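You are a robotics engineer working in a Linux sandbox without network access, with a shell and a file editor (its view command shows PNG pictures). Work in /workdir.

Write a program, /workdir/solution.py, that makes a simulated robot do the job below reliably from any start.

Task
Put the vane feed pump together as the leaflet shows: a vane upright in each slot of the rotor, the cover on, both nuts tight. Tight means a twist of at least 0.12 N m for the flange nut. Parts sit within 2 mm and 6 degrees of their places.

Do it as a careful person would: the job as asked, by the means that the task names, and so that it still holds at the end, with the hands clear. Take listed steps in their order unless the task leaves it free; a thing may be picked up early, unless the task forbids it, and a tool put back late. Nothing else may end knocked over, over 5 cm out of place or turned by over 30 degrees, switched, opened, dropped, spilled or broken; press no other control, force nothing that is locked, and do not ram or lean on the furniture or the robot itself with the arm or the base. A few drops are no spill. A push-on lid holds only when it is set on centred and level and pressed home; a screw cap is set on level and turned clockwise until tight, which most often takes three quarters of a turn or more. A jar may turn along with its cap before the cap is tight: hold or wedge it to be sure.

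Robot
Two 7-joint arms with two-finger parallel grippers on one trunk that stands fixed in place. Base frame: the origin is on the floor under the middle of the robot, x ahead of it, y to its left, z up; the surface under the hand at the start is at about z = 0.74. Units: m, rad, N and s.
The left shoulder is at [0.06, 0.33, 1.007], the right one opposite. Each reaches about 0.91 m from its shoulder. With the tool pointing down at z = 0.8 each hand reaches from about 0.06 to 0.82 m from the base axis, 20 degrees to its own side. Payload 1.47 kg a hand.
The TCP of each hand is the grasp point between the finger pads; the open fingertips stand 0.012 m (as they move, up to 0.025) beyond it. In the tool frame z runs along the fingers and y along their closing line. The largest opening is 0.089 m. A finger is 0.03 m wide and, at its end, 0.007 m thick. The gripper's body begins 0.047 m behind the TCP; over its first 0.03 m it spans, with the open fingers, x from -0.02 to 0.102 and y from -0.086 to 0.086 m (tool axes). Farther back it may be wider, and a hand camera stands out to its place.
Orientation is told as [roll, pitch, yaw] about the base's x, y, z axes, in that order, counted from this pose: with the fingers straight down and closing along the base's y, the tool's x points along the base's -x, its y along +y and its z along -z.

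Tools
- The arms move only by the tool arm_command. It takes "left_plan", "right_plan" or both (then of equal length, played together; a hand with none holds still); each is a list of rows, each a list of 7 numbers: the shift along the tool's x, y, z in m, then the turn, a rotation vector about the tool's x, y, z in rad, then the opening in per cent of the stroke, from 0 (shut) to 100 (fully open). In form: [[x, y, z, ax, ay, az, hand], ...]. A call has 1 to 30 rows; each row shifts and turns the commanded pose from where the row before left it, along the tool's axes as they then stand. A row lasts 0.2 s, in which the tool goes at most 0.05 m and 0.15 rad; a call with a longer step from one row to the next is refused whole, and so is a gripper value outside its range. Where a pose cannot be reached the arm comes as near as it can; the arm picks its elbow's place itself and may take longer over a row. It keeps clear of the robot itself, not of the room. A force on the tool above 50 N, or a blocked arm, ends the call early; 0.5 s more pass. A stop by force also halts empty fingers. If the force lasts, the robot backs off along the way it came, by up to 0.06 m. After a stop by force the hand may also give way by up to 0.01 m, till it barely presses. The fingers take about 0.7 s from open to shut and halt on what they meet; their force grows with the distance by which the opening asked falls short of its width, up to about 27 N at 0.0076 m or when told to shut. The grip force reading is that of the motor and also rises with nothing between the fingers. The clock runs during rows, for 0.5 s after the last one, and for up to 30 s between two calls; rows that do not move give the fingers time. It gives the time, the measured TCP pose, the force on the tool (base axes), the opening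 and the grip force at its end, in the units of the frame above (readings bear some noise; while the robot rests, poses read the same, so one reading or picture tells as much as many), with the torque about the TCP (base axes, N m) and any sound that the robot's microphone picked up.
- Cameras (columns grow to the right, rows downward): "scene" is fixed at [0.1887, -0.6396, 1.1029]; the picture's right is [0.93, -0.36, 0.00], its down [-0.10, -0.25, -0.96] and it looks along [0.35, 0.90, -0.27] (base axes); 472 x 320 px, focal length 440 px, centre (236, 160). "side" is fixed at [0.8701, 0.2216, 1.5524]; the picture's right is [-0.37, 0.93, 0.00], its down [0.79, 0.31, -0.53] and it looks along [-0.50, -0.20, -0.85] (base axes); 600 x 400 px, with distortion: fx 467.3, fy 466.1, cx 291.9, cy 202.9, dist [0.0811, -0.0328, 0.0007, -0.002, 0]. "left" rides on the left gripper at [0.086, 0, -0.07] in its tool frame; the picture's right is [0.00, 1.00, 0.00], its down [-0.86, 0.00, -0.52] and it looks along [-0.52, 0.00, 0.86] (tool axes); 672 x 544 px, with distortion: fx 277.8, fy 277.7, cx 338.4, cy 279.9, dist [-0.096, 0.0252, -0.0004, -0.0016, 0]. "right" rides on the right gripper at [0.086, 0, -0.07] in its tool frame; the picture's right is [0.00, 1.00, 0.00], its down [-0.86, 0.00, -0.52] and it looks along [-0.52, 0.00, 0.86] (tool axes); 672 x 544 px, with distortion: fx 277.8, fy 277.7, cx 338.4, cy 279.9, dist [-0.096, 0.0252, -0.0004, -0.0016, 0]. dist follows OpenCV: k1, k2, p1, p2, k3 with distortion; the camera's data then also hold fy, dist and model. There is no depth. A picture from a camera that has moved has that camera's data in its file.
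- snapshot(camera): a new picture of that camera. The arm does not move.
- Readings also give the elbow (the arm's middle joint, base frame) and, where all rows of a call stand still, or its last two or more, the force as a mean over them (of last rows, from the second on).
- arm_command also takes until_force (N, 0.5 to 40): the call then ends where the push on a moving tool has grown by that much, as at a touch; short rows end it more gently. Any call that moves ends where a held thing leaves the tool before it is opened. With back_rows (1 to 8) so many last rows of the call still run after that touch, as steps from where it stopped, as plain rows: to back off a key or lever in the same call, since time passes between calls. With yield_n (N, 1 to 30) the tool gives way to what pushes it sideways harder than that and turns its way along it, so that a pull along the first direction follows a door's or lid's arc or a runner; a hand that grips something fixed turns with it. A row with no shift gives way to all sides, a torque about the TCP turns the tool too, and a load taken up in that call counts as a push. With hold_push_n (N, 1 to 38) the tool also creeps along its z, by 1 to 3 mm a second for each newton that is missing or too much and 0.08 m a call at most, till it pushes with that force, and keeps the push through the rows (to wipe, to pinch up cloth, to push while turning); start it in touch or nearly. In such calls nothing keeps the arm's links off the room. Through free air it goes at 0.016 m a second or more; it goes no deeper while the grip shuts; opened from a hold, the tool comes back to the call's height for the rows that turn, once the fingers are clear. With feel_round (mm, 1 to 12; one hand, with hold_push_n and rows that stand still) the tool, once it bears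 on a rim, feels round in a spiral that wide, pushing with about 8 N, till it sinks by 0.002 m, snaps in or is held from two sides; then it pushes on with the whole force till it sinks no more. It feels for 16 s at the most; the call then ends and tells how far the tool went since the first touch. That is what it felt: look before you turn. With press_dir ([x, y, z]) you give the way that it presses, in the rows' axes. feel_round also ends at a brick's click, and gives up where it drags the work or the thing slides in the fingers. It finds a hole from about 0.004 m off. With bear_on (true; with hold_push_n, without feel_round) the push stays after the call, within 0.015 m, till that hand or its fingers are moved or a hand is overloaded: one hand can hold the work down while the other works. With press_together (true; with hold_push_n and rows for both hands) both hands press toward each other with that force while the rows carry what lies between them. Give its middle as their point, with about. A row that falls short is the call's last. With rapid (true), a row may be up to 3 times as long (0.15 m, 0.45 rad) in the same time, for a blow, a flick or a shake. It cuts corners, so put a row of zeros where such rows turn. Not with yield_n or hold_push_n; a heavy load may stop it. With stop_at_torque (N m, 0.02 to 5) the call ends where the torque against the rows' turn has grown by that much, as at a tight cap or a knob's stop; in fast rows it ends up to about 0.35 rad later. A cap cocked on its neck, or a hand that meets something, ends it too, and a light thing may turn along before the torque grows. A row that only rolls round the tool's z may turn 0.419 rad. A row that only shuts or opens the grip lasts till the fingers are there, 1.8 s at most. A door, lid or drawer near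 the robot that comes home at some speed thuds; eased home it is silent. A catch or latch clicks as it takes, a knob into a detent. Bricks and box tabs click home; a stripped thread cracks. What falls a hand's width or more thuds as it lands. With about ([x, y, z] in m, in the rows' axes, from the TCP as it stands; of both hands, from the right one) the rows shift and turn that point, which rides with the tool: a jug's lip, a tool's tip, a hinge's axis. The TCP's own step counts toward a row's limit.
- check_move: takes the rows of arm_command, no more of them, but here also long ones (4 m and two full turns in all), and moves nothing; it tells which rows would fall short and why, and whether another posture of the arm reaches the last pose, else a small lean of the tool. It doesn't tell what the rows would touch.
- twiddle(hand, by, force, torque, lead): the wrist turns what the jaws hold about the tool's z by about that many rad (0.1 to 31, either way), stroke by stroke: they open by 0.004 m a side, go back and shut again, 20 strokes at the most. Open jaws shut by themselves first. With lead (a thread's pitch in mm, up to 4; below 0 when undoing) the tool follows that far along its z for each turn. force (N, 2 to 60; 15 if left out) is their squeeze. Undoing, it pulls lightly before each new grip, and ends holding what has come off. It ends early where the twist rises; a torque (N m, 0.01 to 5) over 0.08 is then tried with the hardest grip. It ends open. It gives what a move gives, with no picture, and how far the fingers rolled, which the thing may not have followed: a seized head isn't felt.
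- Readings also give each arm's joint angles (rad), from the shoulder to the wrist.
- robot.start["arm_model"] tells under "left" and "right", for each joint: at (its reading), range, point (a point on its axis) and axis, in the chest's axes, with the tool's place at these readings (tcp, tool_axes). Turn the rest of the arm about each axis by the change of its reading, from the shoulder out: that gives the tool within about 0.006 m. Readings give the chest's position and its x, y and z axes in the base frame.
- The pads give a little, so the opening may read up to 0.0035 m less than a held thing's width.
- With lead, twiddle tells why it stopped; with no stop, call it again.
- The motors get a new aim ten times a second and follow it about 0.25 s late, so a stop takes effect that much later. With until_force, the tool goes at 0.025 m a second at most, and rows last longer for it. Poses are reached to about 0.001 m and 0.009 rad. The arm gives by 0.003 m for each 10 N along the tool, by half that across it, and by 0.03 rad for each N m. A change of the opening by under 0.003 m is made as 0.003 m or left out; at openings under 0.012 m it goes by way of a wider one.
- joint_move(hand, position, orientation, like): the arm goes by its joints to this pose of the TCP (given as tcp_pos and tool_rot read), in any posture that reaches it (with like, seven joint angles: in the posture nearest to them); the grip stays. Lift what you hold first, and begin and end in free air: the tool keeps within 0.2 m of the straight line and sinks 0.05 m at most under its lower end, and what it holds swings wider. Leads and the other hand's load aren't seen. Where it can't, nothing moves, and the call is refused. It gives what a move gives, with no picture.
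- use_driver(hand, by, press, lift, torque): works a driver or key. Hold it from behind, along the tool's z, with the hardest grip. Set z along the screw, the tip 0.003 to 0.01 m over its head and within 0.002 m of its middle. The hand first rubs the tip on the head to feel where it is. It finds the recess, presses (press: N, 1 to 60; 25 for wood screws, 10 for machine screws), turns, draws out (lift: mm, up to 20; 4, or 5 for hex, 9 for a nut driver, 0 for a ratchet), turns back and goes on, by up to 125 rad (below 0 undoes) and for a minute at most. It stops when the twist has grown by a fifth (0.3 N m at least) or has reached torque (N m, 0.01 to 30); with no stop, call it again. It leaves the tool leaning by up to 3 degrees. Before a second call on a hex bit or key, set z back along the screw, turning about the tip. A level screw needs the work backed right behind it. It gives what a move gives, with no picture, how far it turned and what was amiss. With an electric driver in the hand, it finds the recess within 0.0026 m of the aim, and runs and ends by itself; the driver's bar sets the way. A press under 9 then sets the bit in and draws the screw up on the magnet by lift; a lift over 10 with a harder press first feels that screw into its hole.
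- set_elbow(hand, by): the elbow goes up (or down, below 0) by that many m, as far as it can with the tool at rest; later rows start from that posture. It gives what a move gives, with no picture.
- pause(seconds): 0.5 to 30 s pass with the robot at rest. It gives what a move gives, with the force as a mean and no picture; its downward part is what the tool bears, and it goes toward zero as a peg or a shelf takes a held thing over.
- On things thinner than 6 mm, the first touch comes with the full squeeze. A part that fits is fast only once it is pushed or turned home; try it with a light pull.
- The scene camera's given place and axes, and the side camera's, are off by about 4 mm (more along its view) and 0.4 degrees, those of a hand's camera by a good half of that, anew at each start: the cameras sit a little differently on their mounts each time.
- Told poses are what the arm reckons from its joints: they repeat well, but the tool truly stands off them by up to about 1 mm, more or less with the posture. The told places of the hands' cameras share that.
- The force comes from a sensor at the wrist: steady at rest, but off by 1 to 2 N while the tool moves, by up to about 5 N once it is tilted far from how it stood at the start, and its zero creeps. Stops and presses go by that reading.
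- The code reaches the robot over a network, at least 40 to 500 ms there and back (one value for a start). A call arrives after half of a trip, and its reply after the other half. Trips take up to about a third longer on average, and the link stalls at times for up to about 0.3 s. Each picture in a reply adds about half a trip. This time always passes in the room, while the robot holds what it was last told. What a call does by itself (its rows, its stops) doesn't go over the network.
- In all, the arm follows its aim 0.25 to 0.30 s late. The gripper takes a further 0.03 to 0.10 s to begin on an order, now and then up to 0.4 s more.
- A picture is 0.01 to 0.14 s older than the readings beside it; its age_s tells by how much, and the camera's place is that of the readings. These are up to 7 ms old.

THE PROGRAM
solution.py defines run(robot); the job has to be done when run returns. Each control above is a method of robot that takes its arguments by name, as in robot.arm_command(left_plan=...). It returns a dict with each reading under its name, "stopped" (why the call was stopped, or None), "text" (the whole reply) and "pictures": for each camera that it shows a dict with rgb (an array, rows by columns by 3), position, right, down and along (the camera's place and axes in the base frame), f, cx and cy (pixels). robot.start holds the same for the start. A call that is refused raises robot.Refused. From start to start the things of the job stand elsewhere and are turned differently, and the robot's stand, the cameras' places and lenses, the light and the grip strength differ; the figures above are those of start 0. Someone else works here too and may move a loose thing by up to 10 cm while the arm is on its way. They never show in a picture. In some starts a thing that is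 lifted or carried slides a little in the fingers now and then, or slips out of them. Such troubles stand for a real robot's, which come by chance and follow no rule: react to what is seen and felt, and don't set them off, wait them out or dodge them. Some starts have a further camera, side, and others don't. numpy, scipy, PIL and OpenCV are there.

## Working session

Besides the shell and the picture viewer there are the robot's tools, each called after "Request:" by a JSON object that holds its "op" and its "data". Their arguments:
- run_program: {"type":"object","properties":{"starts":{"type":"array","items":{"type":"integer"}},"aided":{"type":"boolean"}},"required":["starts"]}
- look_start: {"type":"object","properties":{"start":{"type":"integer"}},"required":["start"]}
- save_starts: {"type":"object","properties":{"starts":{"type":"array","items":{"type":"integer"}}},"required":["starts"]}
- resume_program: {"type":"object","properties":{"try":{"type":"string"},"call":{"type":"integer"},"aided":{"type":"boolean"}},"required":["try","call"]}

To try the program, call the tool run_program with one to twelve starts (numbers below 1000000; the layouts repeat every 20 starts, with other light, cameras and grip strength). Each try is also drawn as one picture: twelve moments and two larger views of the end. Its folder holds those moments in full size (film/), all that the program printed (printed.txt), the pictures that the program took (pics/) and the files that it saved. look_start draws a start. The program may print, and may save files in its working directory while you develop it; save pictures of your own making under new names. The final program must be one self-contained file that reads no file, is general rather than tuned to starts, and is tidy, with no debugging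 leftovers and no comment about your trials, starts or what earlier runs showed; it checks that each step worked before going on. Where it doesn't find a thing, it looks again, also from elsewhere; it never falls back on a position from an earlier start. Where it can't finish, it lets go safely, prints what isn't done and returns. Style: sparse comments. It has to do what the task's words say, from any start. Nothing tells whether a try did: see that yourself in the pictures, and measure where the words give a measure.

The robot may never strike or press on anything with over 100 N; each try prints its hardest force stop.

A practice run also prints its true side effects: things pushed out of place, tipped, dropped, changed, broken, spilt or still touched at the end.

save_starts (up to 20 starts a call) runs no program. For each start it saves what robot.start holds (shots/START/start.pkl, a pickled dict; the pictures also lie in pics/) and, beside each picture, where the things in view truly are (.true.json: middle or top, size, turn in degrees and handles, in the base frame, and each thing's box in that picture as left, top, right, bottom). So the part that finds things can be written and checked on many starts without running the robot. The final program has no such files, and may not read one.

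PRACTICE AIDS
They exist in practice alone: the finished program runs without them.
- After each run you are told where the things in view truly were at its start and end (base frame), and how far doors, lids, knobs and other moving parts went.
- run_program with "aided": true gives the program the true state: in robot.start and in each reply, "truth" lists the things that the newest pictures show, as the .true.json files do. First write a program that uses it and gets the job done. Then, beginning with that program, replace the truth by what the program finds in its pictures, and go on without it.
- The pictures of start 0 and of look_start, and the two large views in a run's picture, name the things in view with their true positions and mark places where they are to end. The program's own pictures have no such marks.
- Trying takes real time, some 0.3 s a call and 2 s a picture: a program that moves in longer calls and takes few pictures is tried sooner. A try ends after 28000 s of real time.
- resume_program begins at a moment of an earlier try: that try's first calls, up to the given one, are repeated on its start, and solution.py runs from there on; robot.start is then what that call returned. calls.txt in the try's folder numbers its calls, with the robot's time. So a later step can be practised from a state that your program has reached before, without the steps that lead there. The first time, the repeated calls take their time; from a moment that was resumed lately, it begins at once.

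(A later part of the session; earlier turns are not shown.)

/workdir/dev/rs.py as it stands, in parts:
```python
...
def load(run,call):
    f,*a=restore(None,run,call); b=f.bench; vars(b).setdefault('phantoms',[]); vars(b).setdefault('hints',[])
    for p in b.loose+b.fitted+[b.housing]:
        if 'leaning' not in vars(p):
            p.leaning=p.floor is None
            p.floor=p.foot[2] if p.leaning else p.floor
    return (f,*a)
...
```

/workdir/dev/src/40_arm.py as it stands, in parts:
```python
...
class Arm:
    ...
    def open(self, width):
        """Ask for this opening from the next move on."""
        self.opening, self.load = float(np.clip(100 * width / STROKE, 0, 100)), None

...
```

Request:
{"op": "run_program", "data": {"starts": [62,64,65,68,74,79]}}

```text
start 62: the program ran to its end; ended at 1551 s after 523 calls; force stops 0; side effects: none; picture: runs/039_start62/film.png
truly, at the start (base frame, m): liner ring middle [0.562, 0.132, 0.761], turned 123.0 degrees; slotted rotor middle [0.385, 0.063, 0.761], turned -138.0 degrees; bronze vane middle [0.372, 0.111, 0.761], turned 125.0 degrees; bronze vane middle [0.394, -0.234, 0.761], turned -134.0 degrees; bronze vane middle [0.333, 0.037, 0.749], turned -95.0 degrees; bronze vane middle [0.342, -0.025, 0.749], turned -169.0 degrees; feed pump cover middle [0.528, -0.21, 0.77], turned -177.0 degrees; flange nut middle [0.356, 0.16, 0.758], turned -3.0 degrees; flange nut middle [0.477, 0.13, 0.758], turned 52.0 degrees; folded grey t-shirt middle [0.473, 0.351, 0.769], turned -89.0 degrees; folded grey t-shirt middle [0.491, 0.356, 0.749], turned -91.0 degrees; feed pump housing middle [0.495, -0.025, 0.795], turned -90.0 degrees; short job board middle [0.46, -0.025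, 0.746], turned -90.0 degrees; brown carton left wall middle [0.46, -0.345, 0.748], turned to 2.0 degrees (shut 90.0, open 0.0); brown carton left bottom flap middle [0.375, -0.345, 0.748], turned to 0.0 degrees (shut 90.0, open 0.0); brown carton left top flap middle [0.545, -0.345, 0.748], turned to 0.0 degrees (shut 90.0, open 0.0)
truly, at the end (base frame, m): liner ring middle [0.495, -0.025, 0.811], turned 98.0 degrees; slotted rotor middle [0.497, -0.025, 0.811], turned -1.0 degrees; bronze vane middle [0.48, -0.025, 0.811], turned -178.0 degrees; bronze vane middle [0.497, -0.04, 0.811], turned -91.0 degrees; bronze vane middle [0.497, -0.011, 0.811], turned 89.0 degrees; bronze vane middle [0.511, -0.026, 0.811], turned 179.0 degrees; feed pump cover middle [0.495, -0.025, 0.83], turned -91.0 degrees; flange nut middle [0.495, 0.018, 0.828], turned -59.0 degrees; flange nut middle [0.495, -0.068, 0.828], turned 162.0 degrees; brown carton left bottom flap middle [0.375, -0.345, 0.748], turned to 0.0 degrees (shut 90.0, open 0.0); brown carton front bottom flap middle [0.371, -0.375, 0.742], turned to 0.0 degrees (shut 90.0, open 0.0); folded grey t-shirt middle [0.473, 0.351, 0.769], turned -89.0 degrees; brown carton left wall middle [0.46, -0.345, 0.748], turned to 2.0 degrees (shut 90.0, open 0.0); folded grey t-shirt middle [0.491, 0.356, 0.749], turned -91.0 degrees; brown carton middle [0.46, -0.375, 0.742], turned -90.0 degrees; brown carton back bottom flap middle [0.371, -0.525, 0.751], turned to 0.0 degrees (shut 90.0, open 0.0)
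truly, parts that move: brown carton left wall turns from 90 (shut) to 0 (open) degrees: 2 at the start, 2 to 2 on the way, 2 at the end; brown carton left bottom flap turns from 90 (shut) to 0 (open) degrees: 0 at the start, 0 to 0 on the way, 0 at the end; brown carton left top flap turns from 90 (shut) to 0 (open) degrees: 0 at the start, 0 to 0 on the way, 0 at the end; brown carton front bottom flap turns from 90 (shut) to 0 (open) degrees: 0 at the start, 0 to 0 on the way, 0 at the end; brown carton front top flap turns from 90 (shut) to 0 (open) degrees: 0 at the start, 0 to 0 on the way, 0 at the end; brown carton back bottom flap turns from 90 (shut) to 0 (open) degrees: 0 at the start, 0 to 0 on the way, 0 at the end
DONE 522
{'SLIP': 7, 'DROP': 7, 'not there': 1, 'plan_stand': 6, 'plan_shift': 1, 'HINT': 1, 'PUSH HOME': 2, 'PUT BACK': 1, 'straighten': 2, 'REFUSED': 2}

start 64: the program ran to its end; ended at 2483 s after 896 calls; force stops 0; side effects: none; picture: runs/039_start64/film.png
truly, at the start (base frame, m): liner ring middle [0.314, 0.082, 0.761], turned -130.0 degrees; slotted rotor middle [0.488, 0.141, 0.761], turned -105.0 degrees; bronze vane middle [0.441, 0.127, 0.761], turned 104.0 degrees; bronze vane middle [0.418, -0.144, 0.761], turned -72.0 degrees; bronze vane middle [0.538, -0.146, 0.749], turned 0.0 degrees; bronze vane middle [0.346, -0.128, 0.761], turned 111.0 degrees; feed pump cover middle [0.47, -0.115, 0.77], turned -90.0 degrees; flange nut middle [0.344, -0.052, 0.758], turned 101.0 degrees; flange nut middle [0.539, -0.008, 0.746], turned 72.0 degrees; feed pump housing middle [0.445, 0.025, 0.795], turned -90.0 degrees; brown carton left wall middle [0.41, -0.295, 0.748], turned to 2.0 degrees (shut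 90.0, open 0.0); brown carton left top flap middle [0.495, -0.295, 0.748], turned to 0.0 degrees (shut 90.0, open 0.0); brown carton left bottom flap middle [0.325, -0.295, 0.748], turned to 0.0 degrees (shut 90.0, open 0.0); brown carton middle [0.41, -0.325, 0.742], turned -90.0 degrees; short job board middle [0.41, 0.025, 0.746], turned -90.0 degrees; brown carton front top flap middle [0.499, -0.325, 0.742], turned to 0.0 degrees (shut 90.0, open 0.0)
truly, at the end (base frame, m): liner ring middle [0.445, 0.025, 0.811], turned 7.0 degrees; slotted rotor middle [0.448, 0.025, 0.811], turned 179.0 degrees; bronze vane middle [0.434, 0.025, 0.811], turned -2.0 degrees; bronze vane middle [0.448, 0.01, 0.811], turned -93.0 degrees; bronze vane middle [0.462, 0.025, 0.811], turned 179.0 degrees; bronze vane middle [0.448, 0.041, 0.811], turned -93.0 degrees; feed pump cover middle [0.445, 0.025, 0.83], turned -91.0 degrees; flange nut middle [0.445, -0.018, 0.828], turned 65.0 degrees; flange nut middle [0.446, 0.068, 0.828], turned -5.0 degrees; folded grey t-shirt middle [0.423, 0.401, 0.769], turned -89.0 degrees; brown carton left bottom flap middle [0.325, -0.295, 0.748], turned to 0.0 degrees (shut 90.0, open 0.0); brown carton front bottom flap middle [0.321, -0.325, 0.742], turned to 0.0 degrees (shut 90.0, open 0.0); folded grey t-shirt middle [0.441, 0.406, 0.749], turned -91.0 degrees; brown carton left wall middle [0.41, -0.295, 0.748], turned to 2.0 degrees (shut 90.0, open 0.0); brown carton middle [0.41, -0.325, 0.742], turned -90.0 degrees; brown carton back bottom flap middle [0.321, -0.475, 0.751], turned to 0.0 degrees (shut 90.0, open 0.0)
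truly, parts that move: brown carton left wall turns from 90 (shut) to 0 (open) degrees: 2 at the start, 2 to 2 on the way, 2 at the end; brown carton left top flap turns from 90 (shut) to 0 (open) degrees: 0 at the start, 0 to 0 on the way, 0 at the end; brown carton left bottom flap turns from 90 (shut) to 0 (open) degrees: 0 at the start, 0 to 0 on the way, 0 at the end; brown carton front top flap turns from 90 (shut) to 0 (open) degrees: 0 at the start, 0 to 0 on the way, 0 at the end; brown carton front bottom flap turns from 90 (shut) to 0 (open) degrees: 0 at the start, 0 to 0 on the way, 0 at the end; brown carton back bottom flap turns from 90 (shut) to 0 (open) degrees: 0 at the start, 0 to 0 on the way, 0 at the end
DONE 895
{'SLIP': 22, 'DROP': 22, 'not there': 2, 'gone': 2, 'plan_stand': 12, 'plan_shift': 4, 'plan_lay': 4, 'HINT': 7, 'TOUR': 1, 'PUSH HOME': 2, 'felt': 3, 'PUT BACK': 1, 'straighten': 3, 'REFUSED': 4, 'TRAVEL': 1}

start 65: the program ran to its end; ended at 633 s after 312 calls; force stops 0; side effects: vp vane3 on the floor; picture: runs/039_start65/film.png
truly, at the start (base frame, m): liner ring middle [0.519, 0.071, 0.761], turned 83.0 degrees; slotted rotor middle [0.546, -0.208, 0.761], turned 107.0 degrees; bronze vane middle [0.442, 0.007, 0.761], turned -106.0 degrees; bronze vane middle [0.42, -0.133, 0.761], turned -17.0 degrees; bronze vane middle [0.401, -0.28, 0.761], turned -23.0 degrees; bronze vane middle [0.386, -0.1, 0.749], turned 19.0 degrees; feed pump cover middle [0.634, -0.26, 0.767], turned -77.0 degrees; flange nut middle [0.402, -0.204, 0.758], turned 42.0 degrees; flange nut middle [0.464, -0.175, 0.758], turned -76.0 degrees; brown carton left bottom flap middle [0.425, -0.395, 0.748], turned to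 0.0 degrees (shut 90.0, open 0.0); brown carton left wall middle [0.51, -0.395, 0.748], turned to 2.0 degrees (shut 90.0, open 0.0); brown carton front bottom flap middle [0.421, -0.425, 0.742], turned to 0.0 degrees (shut 90.0, open 0.0); brown carton middle [0.51, -0.425, 0.742], turned -90.0 degrees; feed pump housing middle [0.545, -0.075, 0.795], turned -90.0 degrees; brown carton left top flap middle [0.595, -0.395, 0.748], turned to 0.0 degrees (shut 90.0, open 0.0); short job board middle [0.51, -0.075, 0.746], turned -90.0 degrees
truly, at the end (base frame, m): liner ring middle [0.546, -0.075, 0.811], turned 70.0 degrees; slotted rotor middle [0.547, -0.075, 0.811], turned 179.0 degrees; bronze vane middle [0.533, -0.075, 0.811], turned 179.0 degrees; bronze vane middle [0.548, -0.061, 0.811], turned -92.0 degrees; bronze vane middle [0.562, -0.076, 0.811], turned -1.0 degrees; bronze vane middle [0.737, 0.749, 0.003], turned -33.0 degrees; feed pump cover middle [0.634, -0.26, 0.767], turned -77.0 degrees; flange nut middle [0.402, -0.204, 0.758], turned 42.0 degrees; flange nut middle [0.464, -0.175, 0.758], turned -76.0 degrees; brown carton left bottom flap middle [0.425, -0.395, 0.748], turned to 0.0 degrees (shut 90.0, open 0.0); brown carton front bottom flap middle [0.421, -0.425, 0.742], turned to 0.0 degrees (shut 90.0, open 0.0); folded grey t-shirt middle [0.524, 0.301, 0.769], turned -89.0 degrees; brown carton left wall middle [0.51, -0.395, 0.748], turned to 2.0 degrees (shut 90.0, open 0.0); brown carton middle [0.51, -0.425, 0.742], turned -90.0 degrees; folded grey t-shirt middle [0.541, 0.306, 0.749], turned -91.0 degrees; brown carton back bottom flap middle [0.421, -0.575, 0.751], turned to 0.0 degrees (shut 90.0, open 0.0)
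truly, parts that move: brown carton left bottom flap turns from 90 (shut) to 0 (open) degrees: 0 at the start, 0 to 0 on the way, 0 at the end; brown carton left wall turns from 90 (shut) to 0 (open) degrees: 2 at the start, 2 to 2 on the way, 2 at the end; brown carton front bottom flap turns from 90 (shut) to 0 (open) degrees: 0 at the start, 0 to 0 on the way, 0 at the end; brown carton left top flap turns from 90 (shut) to 0 (open) degrees: 0 at the start, 0 to 0 on the way, 0 at the end; brown carton front top flap turns from 90 (shut) to 0 (open) degrees: 0 at the start, 0 to 0 on the way, 0 at the end; brown carton back bottom flap turns from 90 (shut) to 0 (open) degrees: 0 at the start, 0 to 0 on the way, 0 at the end; brown carton back wall turns from 90 (shut) to 0 (open) degrees: 178 at the start, 178 to 178 on the way, 178 at the end
TROUBLE Trouble('no vane is to be found') fit a vane, fit a cover, fit a flange nut, fit a flange nut, tighten a flange nut, tighten a flange nut
{'SLIP': 5, 'DROP': 5, 'plan_stand': 3, 'TOUR': 8, 'PUSH HOME': 1, 'straighten': 2}

start 68: the program ran to its end; ended at 2513 s after 817 calls; force stops 0; side effects: none; picture: runs/039_start68/film.png
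truly, at the start (base frame, m): liner ring middle [0.652, 0.115, 0.761], turned -26.0 degrees; slotted rotor middle [0.546, 0.088, 0.761], turned 153.0 degrees; bronze vane middle [0.551, -0.172, 0.761], turned -142.0 degrees; bronze vane middle [0.492, -0.03, 0.761], turned -128.0 degrees; bronze vane middle [0.47, 0.129, 0.761], turned 40.0 degrees; bronze vane middle [0.559, -0.14, 0.761], turned 16.0 degrees; feed pump cover middle [0.671, -0.215, 0.768], turned 99.0 degrees; flange nut middle [0.432, 0.051, 0.746], turned 147.0 degrees; flange nut middle [0.51, -0.228, 0.758], turned -42.0 degrees; feed pump housing middle [0.595, -0.025, 0.795], turned -90.0 degrees; short job board middle [0.56, -0.025, 0.746], turned -90.0 degrees; brown carton left bottom flap middle [0.475, -0.345, 0.748], turned to 0.0 degrees (shut 90.0, open 0.0); folded grey t-shirt middle [0.574, 0.351, 0.769], turned -89.0 degrees; brown carton front bottom flap middle [0.471, -0.375, 0.742], turned to 0.0 degrees (shut 90.0, open 0.0); brown carton left wall middle [0.56, -0.345, 0.748], turned to 2.0 degrees (shut 90.0, open 0.0); folded grey t-shirt middle [0.591, 0.356, 0.749], turned -91.0 degrees
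truly, at the end (base frame, m): liner ring middle [0.594, -0.025, 0.811], turned -49.0 degrees; slotted rotor middle [0.597, -0.025, 0.811], turned 90.0 degrees; bronze vane middle [0.611, -0.025, 0.811], turned -180.0 degrees; bronze vane middle [0.578, -0.025, 0.811], turned -180.0 degrees; bronze vane middle [0.597, -0.011, 0.811], turned -91.0 degrees; bronze vane middle [0.597, -0.039, 0.811], turned -89.0 degrees; feed pump cover middle [0.672, -0.215, 0.767], turned 98.0 degrees; flange nut middle [0.432, 0.051, 0.746], turned 147.0 degrees; flange nut middle [0.51, -0.228, 0.758], turned -41.0 degrees; brown carton left bottom flap middle [0.475, -0.345, 0.748], turned to 0.0 degrees (shut 90.0, open 0.0); brown carton front bottom flap middle [0.471, -0.375, 0.742], turned to 0.0 degrees (shut 90.0, open 0.0); brown carton back bottom flap middle [0.471, -0.525, 0.751], turned to 0.0 degrees (shut 90.0, open 0.0); folded grey t-shirt middle [0.574, 0.351, 0.769], turned -89.0 degrees; brown carton left wall middle [0.56, -0.345, 0.748], turned to 2.0 degrees (shut 90.0, open 0.0); brown carton middle [0.56, -0.375, 0.742], turned -90.0 degrees; folded grey t-shirt middle [0.591, 0.356, 0.749], turned -91.0 degrees
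truly, parts that move: brown carton left bottom flap turns from 90 (shut) to 0 (open) degrees: 0 at the start, 0 to 0 on the way, 0 at the end; brown carton front bottom flap turns from 90 (shut) to 0 (open) degrees: 0 at the start, 0 to 0 on the way, 0 at the end; brown carton left wall turns from 90 (shut) to 0 (open) degrees: 2 at the start, 2 to 2 on the way, 2 at the end; brown carton left top flap turns from 90 (shut) to 0 (open) degrees: 0 at the start, 0 to 0 on the way, 0 at the end; brown carton front top flap turns from 90 (shut) to 0 (open) degrees: 0 at the start, 0 to 0 on the way, 0 at the end; brown carton back bottom flap turns from 90 (shut) to 0 (open) degrees: 0 at the start, 0 to 0 on the way, 0 at the end; brown carton back wall turns from 90 (shut) to 0 (open) degrees: 178 at the start, 178 to 178 on the way, 178 at the end
TROUBLE Trouble('no vane is to be found') fit a vane, fit a cover, fit a flange nut, fit a flange nut, tighten a flange nut, tighten a flange nut
{'SLIP': 4, 'DROP': 4, 'not there': 2, 'plan_stand': 1, 'plan_shift': 1, 'plan_drag': 17, 'NO PLAN': 2, 'HINT': 27, 'TOUR': 22, 'straighten': 9, 'REFUSED': 1}

start 74: the program ran to its end; ended at 4153 s after 1191 calls; force stops 0; side effects: none; picture: runs/039_start74/film.png
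truly, at the start (base frame, m): liner ring middle [0.515, 0.06, 0.761], turned -90.0 degrees; slotted rotor middle [0.446, 0.098, 0.761], turned -13.0 degrees; bronze vane middle [0.58, -0.27, 0.749], turned 111.0 degrees; bronze vane middle [0.338, -0.022, 0.749], turned -44.0 degrees; bronze vane middle [0.38, -0.143, 0.761], turned 112.0 degrees; bronze vane middle [0.412, -0.194, 0.761], turned 109.0 degrees; feed pump cover middle [0.52, -0.215, 0.77], turned -90.0 degrees; flange nut middle [0.357, -0.081, 0.758], turned -22.0 degrees; flange nut middle [0.404, -0.267, 0.758], turned 173.0 degrees; brown carton left wall middle [0.46, -0.395, 0.748], turned to 2.0 degrees (shut 90.0, open 0.0); brown carton middle [0.46, -0.425, 0.742], turned -90.0 degrees; brown carton left top flap middle [0.545, -0.395, 0.748], turned to 0.0 degrees (shut 90.0, open 0.0); brown carton left bottom flap middle [0.375, -0.395, 0.748], turned to 0.0 degrees (shut 90.0, open 0.0); brown carton front top flap middle [0.549, -0.425, 0.742], turned to 0.0 degrees (shut 90.0, open 0.0); brown carton front bottom flap middle [0.371, -0.425, 0.742], turned to 0.0 degrees (shut 90.0, open 0.0); brown carton back wall middle [0.46, -0.575, 0.751], turned to 178.0 degrees (shut 90.0, open 0.0)
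truly, at the end (base frame, m): liner ring middle [0.496, -0.075, 0.811], turned -114.0 degrees; slotted rotor middle [0.498, -0.075, 0.811], turned -90.0 degrees; bronze vane middle [0.497, -0.06, 0.811], turned -89.0 degrees; bronze vane middle [0.483, -0.075, 0.811], turned 0.0 degrees; bronze vane middle [0.498, -0.089, 0.811], turned 91.0 degrees; bronze vane middle [0.513, -0.075, 0.811], turned 180.0 degrees; feed pump cover middle [0.496, -0.075, 0.83], turned -90.0 degrees; flange nut middle [0.333, -0.163, 0.748], turned 177.0 degrees; flange nut middle [0.496, -0.032, 0.835], turned -89.0 degrees; brown carton left bottom flap middle [0.375, -0.395, 0.748], turned to 0.0 degrees (shut 90.0, open 0.0); brown carton front bottom flap middle [0.371, -0.425, 0.742], turned to 0.0 degrees (shut 90.0, open 0.0); folded grey t-shirt middle [0.473, 0.301, 0.769], turned -89.0 degrees; brown carton left wall middle [0.46, -0.395, 0.748], turned to 2.0 degrees (shut 90.0, open 0.0); folded grey t-shirt middle [0.491, 0.306, 0.749], turned -91.0 degrees; brown carton middle [0.46, -0.425, 0.742], turned -90.0 degrees; brown carton back bottom flap middle [0.371, -0.575, 0.751], turned to 0.0 degrees (shut 90.0, open 0.0)
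truly, parts that move: brown carton left wall turns from 90 (shut) to 0 (open) degrees: 2 at the start, 2 to 2 on the way, 2 at the end; brown carton left top flap turns from 90 (shut) to 0 (open) degrees: 0 at the start, 0 to 0 on the way, 0 at the end; brown carton left bottom flap turns from 90 (shut) to 0 (open) degrees: 0 at the start, 0 to 0 on the way, 0 at the end; brown carton front top flap turns from 90 (shut) to 0 (open) degrees: 0 at the start, 0 to 0 on the way, 0 at the end; brown carton front bottom flap turns from 90 (shut) to 0 (open) degrees: 0 at the start, 0 to 0 on the way, 0 at the end; brown carton back wall turns from 90 (shut) to 0 (open) degrees: 178 at the start, 178 to 178 on the way, 178 at the end; brown carton back bottom flap turns from 90 (shut) to 0 (open) degrees: 0 at the start, 0 to 0 on the way, 0 at the end; brown carton back top flap turns from 90 (shut) to 0 (open) degrees: 0 at the start, 0 to 0 on the way, 0 at the end
TROUBLE Trouble('no flange nut is to be found') fit a flange nut, tighten a flange nut, tighten a flange nut
{'SLIP': 16, 'DROP': 16, 'not there': 13, 'plan_stand': 12, 'plan_shift': 12, 'plan_topple': 3, 'plan_drag': 1, 'HINT': 52, 'TOUR': 19, 'PUSH HOME': 2, 'felt': 1, 'PUT BACK': 2, 'NOT SEATED': 3, 'straighten': 4, 'REFUSED': 6}

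start 79: the program ran to its end; ended at 1594 s after 507 calls; force stops 0; side effects: none; picture: runs/039_start79/film.png
truly, at the start (base frame, m): liner ring middle [0.522, 0.202, 0.761], turned -15.0 degrees; slotted rotor middle [0.381, 0.236, 0.755], turned -75.0 degrees; bronze vane middle [0.389, 0.139, 0.749], turned 175.0 degrees; bronze vane middle [0.441, 0.039, 0.761], turned -145.0 degrees; bronze vane middle [0.383, -0.064, 0.749], turned -1.0 degrees; bronze vane middle [0.471, 0.138, 0.761], turned -137.0 degrees; feed pump cover middle [0.6, -0.102, 0.77], turned -117.0 degrees; flange nut middle [0.497, -0.126, 0.758], turned 116.0 degrees; flange nut middle [0.443, 0.26, 0.758], turned 94.0 degrees; folded grey t-shirt middle [0.523, 0.451, 0.769], turned -89.0 degrees; brown carton left bottom flap middle [0.425, -0.245, 0.748], turned to 0.0 degrees (shut 90.0, open 0.0); brown carton left wall middle [0.51, -0.245, 0.748], turned to 2.0 degrees (shut 90.0, open 0.0); brown carton front bottom flap middle [0.421, -0.275, 0.742], turned to 0.0 degrees (shut 90.0, open 0.0); folded grey t-shirt middle [0.54, 0.456, 0.749], turned -91.0 degrees; feed pump housing middle [0.545, 0.075, 0.795], turned -90.0 degrees; brown carton middle [0.51, -0.275, 0.742], turned -90.0 degrees
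truly, at the end (base frame, m): liner ring middle [0.546, 0.075, 0.811], turned -42.0 degrees; slotted rotor middle [0.547, 0.075, 0.811], turned -90.0 degrees; bronze vane middle [0.562, 0.075, 0.811], turned -180.0 degrees; bronze vane middle [0.518, 0.1, 0.777], turned -92.0 degrees; bronze vane middle [0.509, 0.06, 0.771], turned 62.0 degrees; bronze vane middle [0.533, 0.075, 0.811], turned -177.0 degrees; feed pump cover middle [0.6, -0.102, 0.77], turned -117.0 degrees; flange nut middle [0.497, -0.126, 0.758], turned 116.0 degrees; flange nut middle [0.443, 0.26, 0.758], turned 94.0 degrees; brown carton back bottom flap middle [0.421, -0.425, 0.751], turned to 0.0 degrees (shut 90.0, open 0.0); brown carton front bottom flap middle [0.421, -0.275, 0.742], turned to 0.0 degrees (shut 90.0, open 0.0); brown carton left bottom flap middle [0.425, -0.245, 0.748], turned to 0.0 degrees (shut 90.0, open 0.0); folded grey t-shirt middle [0.523, 0.451, 0.769], turned -89.0 degrees; brown carton back wall middle [0.51, -0.425, 0.751], turned to 178.0 degrees (shut 90.0, open 0.0); brown carton middle [0.51, -0.275, 0.742], turned -90.0 degrees; brown carton left wall middle [0.51, -0.245, 0.748], turned to 2.0 degrees (shut 90.0, open 0.0)
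truly, parts that move: brown carton left bottom flap turns from 90 (shut) to 0 (open) degrees: 0 at the start, 0 to 0 on the way, 0 at the end; brown carton left wall turns from 90 (shut) to 0 (open) degrees: 2 at the start, 2 to 2 on the way, 2 at the end; brown carton front bottom flap turns from 90 (shut) to 0 (open) degrees: 0 at the start, 0 to 0 on the way, 0 at the end; brown carton left top flap turns from 90 (shut) to 0 (open) degrees: 0 at the start, 0 to 0 on the way, 0 at the end; brown carton back bottom flap turns from 90 (shut) to 0 (open) degrees: 0 at the start, 0 to 0 on the way, 0 at the end; brown carton back wall turns from 90 (shut) to 0 (open) degrees: 178 at the start, 178 to 178 on the way, 178 at the end; brown carton front top flap turns from 90 (shut) to 0 (open) degrees: 0 at the start, 0 to 0 on the way, 0 at the end
TROUBLE Trouble('the vane cannot be got into the pump') fit a vane, fit a vane, fit a cover, fit a flange nut, fit a flange nut, tighten a flange nut, tighten a flange nut
{'SLIP': 11, 'DROP': 11, 'not there': 2, 'plan_stand': 7, 'plan_shift': 5, 'plan_drag': 2, 'NO PLAN': 9, 'HINT': 11, 'TOUR': 10, 'straighten': 3, 'REFUSED': 3}
```

```bash
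cd /workdir/dev; ./lg 039_start62 'DROP|PUSH|pressed|check|plan_|spot|PUT|REFUSED' | sed -n 10,75p | cut -c1-170
```

```text
<26><26>LINER RING plan_fit left [562.04 132.92 760.34] tilt 0 cost 0.37 grip 0.0 lift 0.0
 pressed 0.72 True [-0.2 -0.3 0.8] 42.9
[v13] check [0.3 -0.31 0.03 1. -0.81 -0.22] 0.73 0.0
<50><50>ROTOR plan_fit left [384.77 63.3 760.91] tilt 0 cost 0.52 grip 0.0 lift 6.7
 spot rotor [408.06 -2.97 760.99] 0.0 0.68 False
<55><55>ROTOR plan_fit left [408.06 -2.97 760.99] tilt 0 cost 1.76 grip 1.0 lift 6.7
 pressed 0.33 True [-0.5 0.3 0.9] 20.5
[v19] check [-0.89 0.01 0.17 -0.66 1.12 1.54] 0.81 0.0
<79><79>VANE plan_fit left [371.83 111.54 760.99] tilt 0 cost 0.62 grip 0.0 lift 8.11
 pressed 0.29 True [-0.1 0.2 0.7] 0.0
[v23] check [1.04 0.52 0.15 -1.79 0.33 1.21] 0.72 0.0
<104><104>VANE plan_fit left [393.97 -233.91 760.94] tilt 0 cost 1.4 grip 0.0 lift 8.11
<114> DROP [497.48 -35.75 882.93]
<122><122>VANE plan_fit left [332.66 37.2 748.96] tilt 0 cost 2.13 grip 1.5 lift 5.11
<132> DROP [497.48 -36.19 883.7]
 spot vane [488.36 -37.26 822.3] 90.0 0.65 False
<140><140>VANE plan_stand left [488.36 -37.26 822.3] tilt 90 cost 0.77 grip 0 lift 0.0
<150> REFUSED left [1.04 0.31 -0.38 1.63 0.12 1.22 -0.08] [0.42 1. 0.8 2. -2.3 1.95 2.5] it found no way there; nothing moved
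 REFUSED left [0.68 0.3 0.04 1.62 -0.02 1.22 1.02] [0.42 1. 0.8 2. -2.3 1.95 2.5] it found no way there; nothing moved
 PUT BACK
 spot vane [522.4 93.24 754.99] 90.0 0.84 False
<167><167>VANE plan_fit left [341.92 -24.85 748.97] tilt 0 cost 2.15 grip 1.5 lift 5.11
 pressed 0.51 True [-0.4 0.3 0.6] 0.0
[v39] check [-0.01 -0.54 0.05 -1.14 0.23 0.98] 0.65 0.0
<192><192>VANE plan_stand left [522.4 93.24 754.99] tilt 90 cost 0.38 grip 0 lift 0.0
 DROP [495.17 26.15 942.29]
 spot vane [497.71 -39.71 811.] 0.0 0.74 False
<207>PUSH HOME vane [0.17 0.24 0. -0. 0. -0.03]
 pressed -0.21 True [-0.2 0. 0.9] 0.0
[v44] check [0.61 0.23 0.05 0.14 -0.49 0.21] 0.84 0.09
 spot vane [470.69 67.07 755.] 90.0 0.8 False
<220>VANE plan_stand right [470.69 67.07 755.] tilt 90 cost 8.3 grip 4.8 lift 0.0
<241><241>VANE plan_fit right [488.1 -15.42 829.] tilt 0 cost 0.85 grip 0.0 lift 8.11
<250> DROP [489.61 -13.45 892.]
 spot vane [524.22 2.04 772.87] 100.7 0.82 True
<255><255>VANE plan_shift right [524.22 2.04 772.87] tilt 101 cost 9.34 grip 8.0 lift 1.08
<260><260>VANE plan_stand right [523.77 1.01 771.] tilt 90 cost 6.22 grip 4.8 lift 0.0
<281><281>VANE plan_fit right [488.1 -15.42 829.] tilt 0 cost 0.46 grip 0.0 lift 8.11
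 spot vane [487.87 -10.62 822.31] 90.0 0.69 False
<296><296>VANE plan_stand right [487.87 -10.62 822.31] tilt 90 cost 2.5 grip 0 lift 0.0
<306> DROP [475.4 -10.12 897.18]
 spot vane [486.81 -8.46 822.3] 90.0 0.72 False
<311><311>VANE plan_stand right [486.81 -8.46 822.3] tilt 90 cost 2.52 grip 0 lift 0.0
<332><332>VANE plan_fit right [488.08 -34.23 829.] tilt 0 cost 2.42 grip 0.0 lift 8.11
 DROP [497.19 -14.34 858.37]
 spot vane [497.36 -10.64 811.] 0.0 0.61 False
<352>PUSH HOME vane [-0.5 0.15 0. -0. -0. 4.79]
 pressed -0.21 True [-0.6 -0.2 1.2] 0.0
[v72] check [-0.58 0.27 0.08 0.18 -0.34 0.2] 0.47 0.07
<360><360>COVER plan_fit right [528.28 -210.13 751.98] tilt 0 cost 2.76 grip 0.0 lift 0.0
 pressed -0.2 True [-0.2 -0.1 0.9] 0.0
[v76] check [-0.78 0.52 -1.2 -0.05 -0.11 -0.02] 0.77 0.0
<382><382>FLANGE NUT plan_fit right [476.85 130.47 757.91] tilt 0 cost 1.41 grip 0.0 lift 0.0
<392> DROP [494.93 17.89 892.]
 spot flange nut [457.61 15.82 771.51] 0.0 0.86 False
<397><397>FLANGE NUT plan_fit right [355.58 160.51 757.98] tilt 0 cost 1.64 grip 0.0 lift 0.0
 pressed 7.7 True [-1. 0.2 1.5] 10.3
[v84] check [0.3 -0.14 0.08 0.02 -0.48 -0.] 0.81 0.0
<421><421>FLANGE NUT plan_fit right [457.61 15.82 771.51] tilt 0 cost 6.43 grip 3.8 lift 0.0
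 pressed 7.3 True [-0.5 -0.1 1.2] 10.3
[v88] check [-0.22 0.38 0.1 -0.11 -0.07 -1.] 0.84 0.0
 pressed -0.3 True [-0.3 -0.2 1.2] 9.9
 pressed 0.0 True [-0.6 -0.3 1.4] 10.3
 pressed 0.0 True [-0.9 -0.4 1.2] 9.2
 pressed -0.5 True [-0.4 -0.5 1.2] 10.3
 pressed -0.2 True [-0.4 -0.4 1.] 8.8
```

```bash
cd /workdir/dev; ./lg 039_start68 'DROP|PUSH|pressed|check|plan_|spot|PUT|REFUSED|dragged|on top' | sed -n 10,70p | cut -c1-170
```

```text
<22><22>LINER RING plan_fit left [651.31 116.02 760.35] tilt 0 cost 0.61 grip 0.0 lift 0.0
 pressed 0.12 True [-0.2 0.3 0.7] 42.9
[v13] check [1.02 0.15 0.1 0.41 -0.53 0.] 0.74 0.0
<46><46>ROTOR plan_fit left [544.68 88.85 760.95] tilt 0 cost 0.8 grip 0.0 lift 6.7
 spot rotor [523.57 138.96 761.] 0.0 0.63 False
<51><51>ROTOR plan_fit left [523.57 138.96 761.] tilt 0 cost 0.91 grip 0.0 lift 6.7
 DROP [531.68 118.4 892.]
 spot rotor [523.66 136.77 760.97] 0.01 0.87 False
<68><68>ROTOR plan_fit left [523.66 136.77 760.97] tilt 0 cost 0.9 grip 0.0 lift 6.7
 pressed -0.02 True [-0.4 0.5 1.2] 20.0
[v23] check [0.11 -0.35 0.12 0.25 0.14 -0.34] 0.78 0.0
<92><92>VANE plan_fit left [490.95 -29.17 760.98] tilt 0 cost 0.61 grip 0.0 lift 8.11
<102> DROP [577.6 -24.31 882.82]
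 spot vane [578.21 -24.27 813.06] 7.75 0.58 True
<110><110>VANE plan_drag left [578.21 -24.27 813.06] tilt 8 cost 0.05 grip 0.0 lift 0.0
 on top [0.59 -0.1 0.92 -0.07 -0.14 0.03] True [-0.7 0.5 0.8]
 dragged [-12.83 1.02 3.26 -0.06 0.15 0.06] False [1.3 -0.8 3.]
 spot vane [578.01 -25.31 811.34] 6.59 0.83 True
 spot vane [557.68 -139.15 760.96] 0.01 0.76 False
 spot vane [549.58 -171.03 760.97] 0.0 0.68 False
 spot vane [468.94 129.99 760.99] 0.0 0.78 False
<134>VANE plan_fit left [468.94 129.99 760.99] tilt 0 cost 0.97 grip 0.0 lift 8.11
 DROP [541.41 52.62 892.]
 spot vane [539.54 56.87 761.] 0.0 0.81 False
 spot vane [578.55 -24.53 812.05] 2.51 0.67 True
<149><149>VANE plan_drag right [578.55 -24.53 812.05] tilt 3 cost 2.13 grip 0.0 lift 0.0
 on top [1.15 -0.27 0.58 0.16 0.06 -0.15] True [-0.2 -0.7 0.4]
 dragged [-13.72 -2.07 0.8 0.16 0.52 -0.14] False [2.1 0.5 4.4]
 spot vane [577.68 -23.73 811.51] 6.69 0.65 True
<166><166>VANE plan_drag right [577.68 -23.73 811.51] tilt 7 cost 2.98 grip 0.0 lift 0.0
<171><171>VANE plan_drag right [577.48 -23.84 811.42] tilt 8 cost 2.98 grip 0.0 lift 0.0
<176><176>VANE plan_drag right [577.22 -25.27 811.55] tilt 12 cost 2.98 grip 0.0 lift 0.0
 on top [0.18 -0.13 0.16 -0.09 0.09 -0.04] True [-0.3 -1.1 0.4]
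 dragged [0.91 -13.31 0.39 -0.37 0.43 0.09] False [1.9 -1.9 3.6]
<190><190>VANE plan_fit right [549.58 -171.03 760.97] tilt 0 cost 0.54 grip 0.0 lift 8.11
 pressed 0.25 True [-0.3 -1.1 0.3] 0.0
[v56] check [-0.33 -0.14 0.06 0.04 0. 0.13] 0.45 0.11
<215><215>VANE plan_fit right [557.68 -139.15 760.96] tilt 0 cost 0.73 grip 0.0 lift 8.11
 pressed 0.43 True [0. -0.8 0.1] 0.0
[v60] check [-0.38 -0.17 0.04 0.07 -0.38 -0.09] 0.69 0.02
<240><240>VANE plan_fit right [539.54 56.87 761.] tilt 0 cost 7.57 grip 2.5 lift 8.11
 DROP [530.81 61.31 892.]
 spot vane [423.5 85.8 745.5] 90.0 0.83 False
<256><256>VANE plan_stand right [423.5 85.8 745.5] tilt 90 cost 3.09 grip 0 lift 0.0
 REFUSED right [0.27 0.74 0.9 1.88 -2. 1.95 2.3] [0.57 0.2 0. 1.7 0. 1.4 0.] it found no way there; nothing moved
<278><278>VANE plan_fit left [586.88 -14.9 829.] tilt 0 cost 3.61 grip 0.8 lift 8.11
 spot vane [581.45 -23.94 818.19] 6.55 0.86 True
 pressed -0.13 True [-1. 0.7 0.3] 0.0
[v70] check [0.79 -0.2 -0.04 -1.02 0.51 0.99] 0.79 0.01
<303><303>VANE plan_fit left [581.45 -23.94 818.19] tilt 7 cost 7.29 grip 1.5 lift 5.11
 spot vane [577.34 -24.12 812.29] 10.49 0.56 True
<319><319>VANE plan_drag left [577.34 -24.12 812.29] tilt 10 cost 6.33 grip 1.5 lift 0.0
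<324><324>VANE plan_drag left [581.6 -22.96 812.08] tilt 10 cost 7.82 grip 2.75 lift 0.0
 on top [-0.83 -0.97 1.51 -0.41 -0.09 0.49] True [-1. 0.5 0.1]
 dragged [-9.8 3.4 1.78 -0.24 0.54 0.52] False [0.9 -1.5 3.8]
 spot vane [579.44 -23.77 812.01] 7.7 0.63 True
<338><338>VANE plan_drag left [579.44 -23.77 812.01] tilt 8 cost 8.9 grip 2.75 lift 0.0
 on top [0.65 -0.24 0.36 -0.11 0.21 0.27] True [-0.9 0.3 -0.3]
 dragged [12.53 9.19 1.02 0.4 -0.01 0.03] False [1.3 2. 4.1]
 spot vane [578.54 -24.41 812.01] 3.12 0.69 True
<359>VANE plan_drag right [578.54 -24.41 812.01] tilt 3 cost 9.16 grip 2.75 lift 0.0
```

```bash
cd /workdir/dev; python3 build.py final; grep -n "note\b" ../solution.py; grep -n -B12 -A12 "rub(" src_v3/70_work.py | sed -n 1,90p; for d in /workdir/runs/0{27,28,29,34}_*; do grep -H "SLIP" $d/log.txt | cut -c15-90; done
```

```text
027_start13/log.txt:  SLIP [406.3  112.6  891.68]
027_start18/log.txt:  SLIP [558.53   9.11 891.98]
028_start41/log.txt:  SLIP [513.45  44.22 891.43]
028_start45/log.txt:  SLIP [503.1 -87.6 891. ]
028_start46/log.txt:  SLIP [401.17 -31.14 831.24]
028_start46/log.txt:  SLIP [688.2  -22.   892.74]
028_start46/log.txt:  SLIP [594.07  76.36 889.44]
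028_start49/log.txt:  SLIP [538.52 149.28 891.25]
028_start49/log.txt:  SLIP [496.9   34.9  867.91]
028_start51/log.txt:  SLIP [ 515.4  -148.1   891.19]
028_start52/log.txt:  SLIP [ 420.9  -115.1   890.72]
028_start52/log.txt:  SLIP [ 420.1  -113.7   891.52]
028_start52/log.txt:  SLIP [ 420.7  -113.5   892.42]
028_start52/log.txt:  SLIP [ 419.2  -114.4   892.42]
034_start47/log.txt:  SLIP [579.27 114.61 892.11]
034_start55/log.txt:  SLIP [429.92 101.34 884.75]
034_start55/log.txt:  SLIP [447.72 -25.16 892.85]
034_start57/log.txt:  SLIP [513.4   93.5  891.68]
```

Request:
{"op": "run_program", "data": {"starts": [80,83,86]}}

```text
start 80: the program ran to its end; ended at 1142 s after 372 calls; force stops 0; side effects: none; picture: runs/040_start80/film.png
truly, at the start (base frame, m): liner ring middle [0.601, 0.211, 0.761], turned -92.0 degrees; slotted rotor middle [0.405, 0.177, 0.761], turned 170.0 degrees; bronze vane middle [0.453, 0.137, 0.761], turned 174.0 degrees; bronze vane middle [0.638, -0.04, 0.749], turned 155.0 degrees; bronze vane middle [0.629, 0.09, 0.749], turned 136.0 degrees; bronze vane middle [0.47, -0.088, 0.761], turned -66.0 degrees; feed pump cover middle [0.57, -0.065, 0.77], turned -90.0 degrees; flange nut middle [0.64, 0.155, 0.748], turned 91.0 degrees; flange nut middle [0.473, 0.233, 0.758], turned 35.0 degrees; folded grey t-shirt middle [0.524, 0.451, 0.769], turned -89.0 degrees; folded grey t-shirt middle [0.541, 0.456, 0.749], turned -91.0 degrees; feed pump housing middle [0.545, 0.075, 0.795], turned -90.0 degrees; short job board middle [0.51, 0.075, 0.746], turned -90.0 degrees; brown carton left bottom flap middle [0.425, -0.245, 0.748], turned to 0.0 degrees (shut 90.0, open 0.0); brown carton left wall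 middle [0.51, -0.245, 0.748], turned to 2.0 degrees (shut 90.0, open 0.0); brown carton front bottom flap middle [0.421, -0.275, 0.742], turned to 0.0 degrees (shut 90.0, open 0.0)
truly, at the end (base frame, m): liner ring middle [0.545, 0.075, 0.811], turned -116.0 degrees; slotted rotor middle [0.547, 0.075, 0.811], turned 89.0 degrees; bronze vane middle [0.547, 0.088, 0.811], turned -91.0 degrees; bronze vane middle [0.546, 0.061, 0.811], turned -91.0 degrees; bronze vane middle [0.561, 0.074, 0.811], turned -1.0 degrees; bronze vane middle [0.533, 0.075, 0.811], turned -1.0 degrees; feed pump cover middle [0.544, 0.075, 0.83], turned -91.0 degrees; flange nut middle [0.544, 0.032, 0.828], turned 32.0 degrees; flange nut middle [0.545, 0.118, 0.828], turned -98.0 degrees; brown carton back bottom flap middle [0.421, -0.425, 0.751], turned to 0.0 degrees (shut 90.0, open 0.0); brown carton front bottom flap middle [0.421, -0.275, 0.742], turned to 0.0 degrees (shut 90.0, open 0.0); brown carton left bottom flap middle [0.425, -0.245, 0.748], turned to 0.0 degrees (shut 90.0, open 0.0); folded grey t-shirt middle [0.524, 0.451, 0.769], turned -89.0 degrees; brown carton back wall middle [0.51, -0.425, 0.751], turned to 178.0 degrees (shut 90.0, open 0.0); brown carton middle [0.51, -0.275, 0.742], turned -90.0 degrees; brown carton left wall middle [0.51, -0.245, 0.748], turned to 2.0 degrees (shut 90.0, open 0.0)
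truly, parts that move: brown carton left bottom flap turns from 90 (shut) to 0 (open) degrees: 0 at the start, 0 to 0 on the way, 0 at the end; brown carton left wall turns from 90 (shut) to 0 (open) degrees: 2 at the start, 2 to 2 on the way, 2 at the end; brown carton front bottom flap turns from 90 (shut) to 0 (open) degrees: 0 at the start, 0 to 0 on the way, 0 at the end; brown carton left top flap turns from 90 (shut) to 0 (open) degrees: 0 at the start, 0 to 0 on the way, 0 at the end; brown carton back bottom flap turns from 90 (shut) to 0 (open) degrees: 0 at the start, 0 to 0 on the way, 0 at the end; brown carton back wall turns from 90 (shut) to 0 (open) degrees: 178 at the start, 178 to 178 on the way, 178 at the end; brown carton front top flap turns from 90 (shut) to 0 (open) degrees: 0 at the start, 0 to 0 on the way, 0 at the end
The pump is assembled and both nuts are tight.

start 83: the program ran to its end; ended at 987 s after 329 calls; force stops 0; side effects: none; picture: runs/040_start83/film.png
truly, at the start (base frame, m): liner ring middle [0.34, 0.014, 0.758], turned 92.0 degrees; slotted rotor middle [0.391, -0.053, 0.761], turned -32.0 degrees; bronze vane middle [0.396, 0.019, 0.761], turned -73.0 degrees; bronze vane middle [0.338, -0.262, 0.749], turned -43.0 degrees; bronze vane middle [0.383, 0.111, 0.761], turned -6.0 degrees; bronze vane middle [0.527, 0.069, 0.761], turned 157.0 degrees; feed pump cover middle [0.565, -0.234, 0.77], turned -5.0 degrees; flange nut middle [0.462, 0.043, 0.758], turned 35.0 degrees; flange nut middle [0.333, 0.077, 0.746], turned 167.0 degrees; folded grey t-shirt middle [0.473, 0.301, 0.769], turned -89.0 degrees; feed pump housing middle [0.495, -0.075, 0.795], turned -90.0 degrees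; folded grey t-shirt middle [0.491, 0.306, 0.749], turned -91.0 degrees; short job board middle [0.46, -0.075, 0.746], turned -90.0 degrees; brown carton left wall middle [0.46, -0.395, 0.748], turned to 2.0 degrees (shut 90.0, open 0.0); brown carton left bottom flap middle [0.375, -0.395, 0.748], turned to 0.0 degrees (shut 90.0, open 0.0); brown carton left top flap middle [0.545, -0.395, 0.748], turned to 0.0 degrees (shut 90.0, open 0.0)
truly, at the end (base frame, m): liner ring middle [0.495, -0.075, 0.811], turned 100.0 degrees; slotted rotor middle [0.497, -0.075, 0.811], turned -89.0 degrees; bronze vane middle [0.498, -0.089, 0.811], turned -89.0 degrees; bronze vane middle [0.497, -0.061, 0.811], turned -90.0 degrees; bronze vane middle [0.484, -0.075, 0.811], turned 1.0 degrees; bronze vane middle [0.511, -0.075, 0.811], turned -177.0 degrees; feed pump cover middle [0.495, -0.075, 0.83], turned 89.0 degrees; flange nut middle [0.495, -0.032, 0.828], turned -60.0 degrees; flange nut middle [0.495, -0.118, 0.828], turned 130.0 degrees; brown carton left bottom flap middle [0.375, -0.395, 0.748], turned to 0.0 degrees (shut 90.0, open 0.0); brown carton front bottom flap middle [0.371, -0.425, 0.742], turned to 0.0 degrees (shut 90.0, open 0.0); folded grey t-shirt middle [0.473, 0.301, 0.769], turned -89.0 degrees; brown carton left wall middle [0.46, -0.395, 0.748], turned to 2.0 degrees (shut 90.0, open 0.0); folded grey t-shirt middle [0.491, 0.306, 0.749], turned -91.0 degrees; brown carton middle [0.46, -0.425, 0.742], turned -90.0 degrees; brown carton back bottom flap middle [0.371, -0.575, 0.751], turned to 0.0 degrees (shut 90.0, open 0.0)
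truly, parts that move: brown carton left wall turns from 90 (shut) to 0 (open) degrees: 2 at the start, 2 to 2 on the way, 2 at the end; brown carton left bottom flap turns from 90 (shut) to 0 (open) degrees: 0 at the start, 0 to 0 on the way, 0 at the end; brown carton left top flap turns from 90 (shut) to 0 (open) degrees: 0 at the start, 0 to 0 on the way, 0 at the end; brown carton front bottom flap turns from 90 (shut) to 0 (open) degrees: 0 at the start, 0 to 0 on the way, 0 at the end; brown carton front top flap turns from 90 (shut) to 0 (open) degrees: 0 at the start, 0 to 0 on the way, 0 at the end; brown carton back bottom flap turns from 90 (shut) to 0 (open) degrees: 0 at the start, 0 to 0 on the way, 0 at the end
The pump is assembled and both nuts are tight.

start 86: the program ran to its end; ended at 1163 s after 325 calls; force stops 0; side effects: none; picture: runs/040_start86/film.png
truly, at the start (base frame, m): liner ring middle [0.479, 0.147, 0.761], turned -154.0 degrees; slotted rotor middle [0.432, 0.04, 0.755], turned -125.0 degrees; bronze vane middle [0.641, -0.154, 0.749], turned -143.0 degrees; bronze vane middle [0.487, -0.012, 0.761], turned 73.0 degrees; bronze vane middle [0.688, -0.015, 0.749], turned 101.0 degrees; bronze vane middle [0.666, -0.046, 0.761], turned -91.0 degrees; feed pump cover middle [0.447, -0.132, 0.767], turned -5.0 degrees; flange nut middle [0.517, 0.07, 0.758], turned 77.0 degrees; flange nut middle [0.541, 0.252, 0.758], turned -162.0 degrees; feed pump housing middle [0.595, 0.075, 0.795], turned -90.0 degrees; short job board middle [0.56, 0.075, 0.746], turned -90.0 degrees; folded grey t-shirt middle [0.574, 0.451, 0.769], turned -89.0 degrees; folded grey t-shirt middle [0.591, 0.456, 0.749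], turned -91.0 degrees; brown carton left bottom flap middle [0.475, -0.245, 0.748], turned to 0.0 degrees (shut 90.0, open 0.0); brown carton front bottom flap middle [0.471, -0.275, 0.742], turned to 0.0 degrees (shut 90.0, open 0.0); brown carton left wall middle [0.56, -0.245, 0.748], turned to 2.0 degrees (shut 90.0, open 0.0)
truly, at the end (base frame, m): liner ring middle [0.595, 0.075, 0.811], turned -174.0 degrees; slotted rotor middle [0.597, 0.074, 0.811], turned 179.0 degrees; bronze vane middle [0.598, 0.088, 0.811], turned -91.0 degrees; bronze vane middle [0.597, 0.061, 0.811], turned 90.0 degrees; bronze vane middle [0.612, 0.074, 0.811], turned -4.0 degrees; bronze vane middle [0.582, 0.075, 0.811], turned 179.0 degrees; feed pump cover middle [0.594, 0.075, 0.83], turned 89.0 degrees; flange nut middle [0.595, 0.032, 0.828], turned 154.0 degrees; flange nut middle [0.595, 0.118, 0.828], turned 22.0 degrees; brown carton back bottom flap middle [0.471, -0.425, 0.751], turned to 0.0 degrees (shut 90.0, open 0.0); brown carton front bottom flap middle [0.471, -0.275, 0.742], turned to 0.0 degrees (shut 90.0, open 0.0); brown carton left bottom flap middle [0.475, -0.245, 0.748], turned to 0.0 degrees (shut 90.0, open 0.0); folded grey t-shirt middle [0.574, 0.451, 0.769], turned -89.0 degrees; brown carton back wall middle [0.56, -0.425, 0.751], turned to 178.0 degrees (shut 90.0, open 0.0); brown carton left wall middle [0.56, -0.245, 0.748], turned to 2.0 degrees (shut 90.0, open 0.0); folded grey t-shirt middle [0.591, 0.456, 0.749], turned -91.0 degrees
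truly, parts that move: brown carton left bottom flap turns from 90 (shut) to 0 (open) degrees: 0 at the start, 0 to 0 on the way, 0 at the end; brown carton front bottom flap turns from 90 (shut) to 0 (open) degrees: 0 at the start, 0 to 0 on the way, 0 at the end; brown carton left wall turns from 90 (shut) to 0 (open) degrees: 2 at the start, 2 to 2 on the way, 2 at the end; brown carton left top flap turns from 90 (shut) to 0 (open) degrees: 0 at the start, 0 to 0 on the way, 0 at the end; brown carton front top flap turns from 90 (shut) to 0 (open) degrees: 0 at the start, 0 to 0 on the way, 0 at the end; brown carton back wall turns from 90 (shut) to 0 (open) degrees: 178 at the start, 178 to 178 on the way, 178 at the end; brown carton back bottom flap turns from 90 (shut) to 0 (open) degrees: 0 at the start, 0 to 0 on the way, 0 at the end
The pump is assembled and both nuts are tight.
```

```bash
cd /workdir; python3 - <<'E'
import json,glob
for f in glob.glob('shots/0/pics/*.true.json'):
    d=json.load(open(f)); print(f,[k for k in d], {k for t in d['things'] for k in t})
E
ls start0 start0/pics; grep -n -i "rub\|inward" dev/src_v*/70_work.py | head -30
```

```text
shots/0/pics/000_side.true.json ['time_s', 'things'] {'moves', 'name', 'size', 'tilt', 'now', 'centre', 'yaw', 'box', 'handles', 'foot_top_z', 'shut_open', 'axis', 'pivot'}
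shots/0/pics/000_scene.true.json ['time_s', 'things'] {'moves', 'name', 'size', 'tilt', 'now', 'centre', 'yaw', 'box', 'handles', 'foot_top_z', 'shut_open', 'axis', 'pivot'}
shots/0/pics/000_right.true.json ['time_s', 'things'] {'moves', 'name', 'size', 'tilt', 'now', 'centre', 'yaw', 'box', 'handles', 'foot_top_z', 'shut_open', 'axis', 'pivot'}
shots/0/pics/000_left.true.json ['time_s', 'things'] {'moves', 'name', 'size', 'tilt', 'now', 'centre', 'yaw', 'box', 'handles', 'foot_top_z', 'shut_open', 'axis', 'pivot'}
start0:
pics

start0/pics:
000_left.json
000_left.png
000_right.json
000_right.png
000_scene.json
000_scene.png
000_side.json
000_side.png
dev/src_v1/70_work.py:162:            inward = unit((bench.fitted_part(ROTOR).pos - plan.target.pos) * (1, 1, 0))
dev/src_v1/70_work.py:163:            arm.creep(arm.aim.moved(*inward * 1.4 * MM), step=0.7 * MM)
dev/src_v2/70_work.py:137:                    inward = unit((self.bench.fitted_part(ROTOR).pos - plan.target.pos) * (1, 1, 0))
dev/src_v2/70_work.py:138:                    arm.creep(arm.aim.moved(*inward * 1.4 * MM), step=0.7 * MM)
dev/src_v3/70_work.py:136:                    inward = unit((self.bench.fitted_part(ROTOR).pos - plan.target.pos) * (1, 1, 0))
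dev/src_v3/70_work.py:137:                    arm.creep(arm.aim.moved(*inward * 1.4 * MM), step=0.7 * MM)
dev/src_v4/70_work.py:85:                arm.rub(plan.target.pos - stance(plan.part).pos)
dev/src_v4/70_work.py:142:                    inward = unit((self.bench.fitted_part(ROTOR).pos - plan.target.pos) * (1, 1, 0))
dev/src_v4/70_work.py:143:                    arm.creep(arm.aim.moved(*inward * 1.4 * MM), step=0.7 * MM)
dev/src_v5/70_work.py:85:                arm.rub(plan.target.pos - stance(plan.part).pos)
dev/src_v5/70_work.py:142:                    inward = unit((self.bench.fitted_part(ROTOR).pos - plan.target.pos) * (1, 1, 0))
dev/src_v5/70_work.py:144:                    arm.creep(arm.aim.moved(*inward * (off @ inward + 1.4 * MM)).moved(z=off[2]), step=0.7 * MM)
dev/src_v5/70_work.py:145:                    note("  slid in", off @ inward / MM, dd(tool, arm.pose), arm.halted)
```

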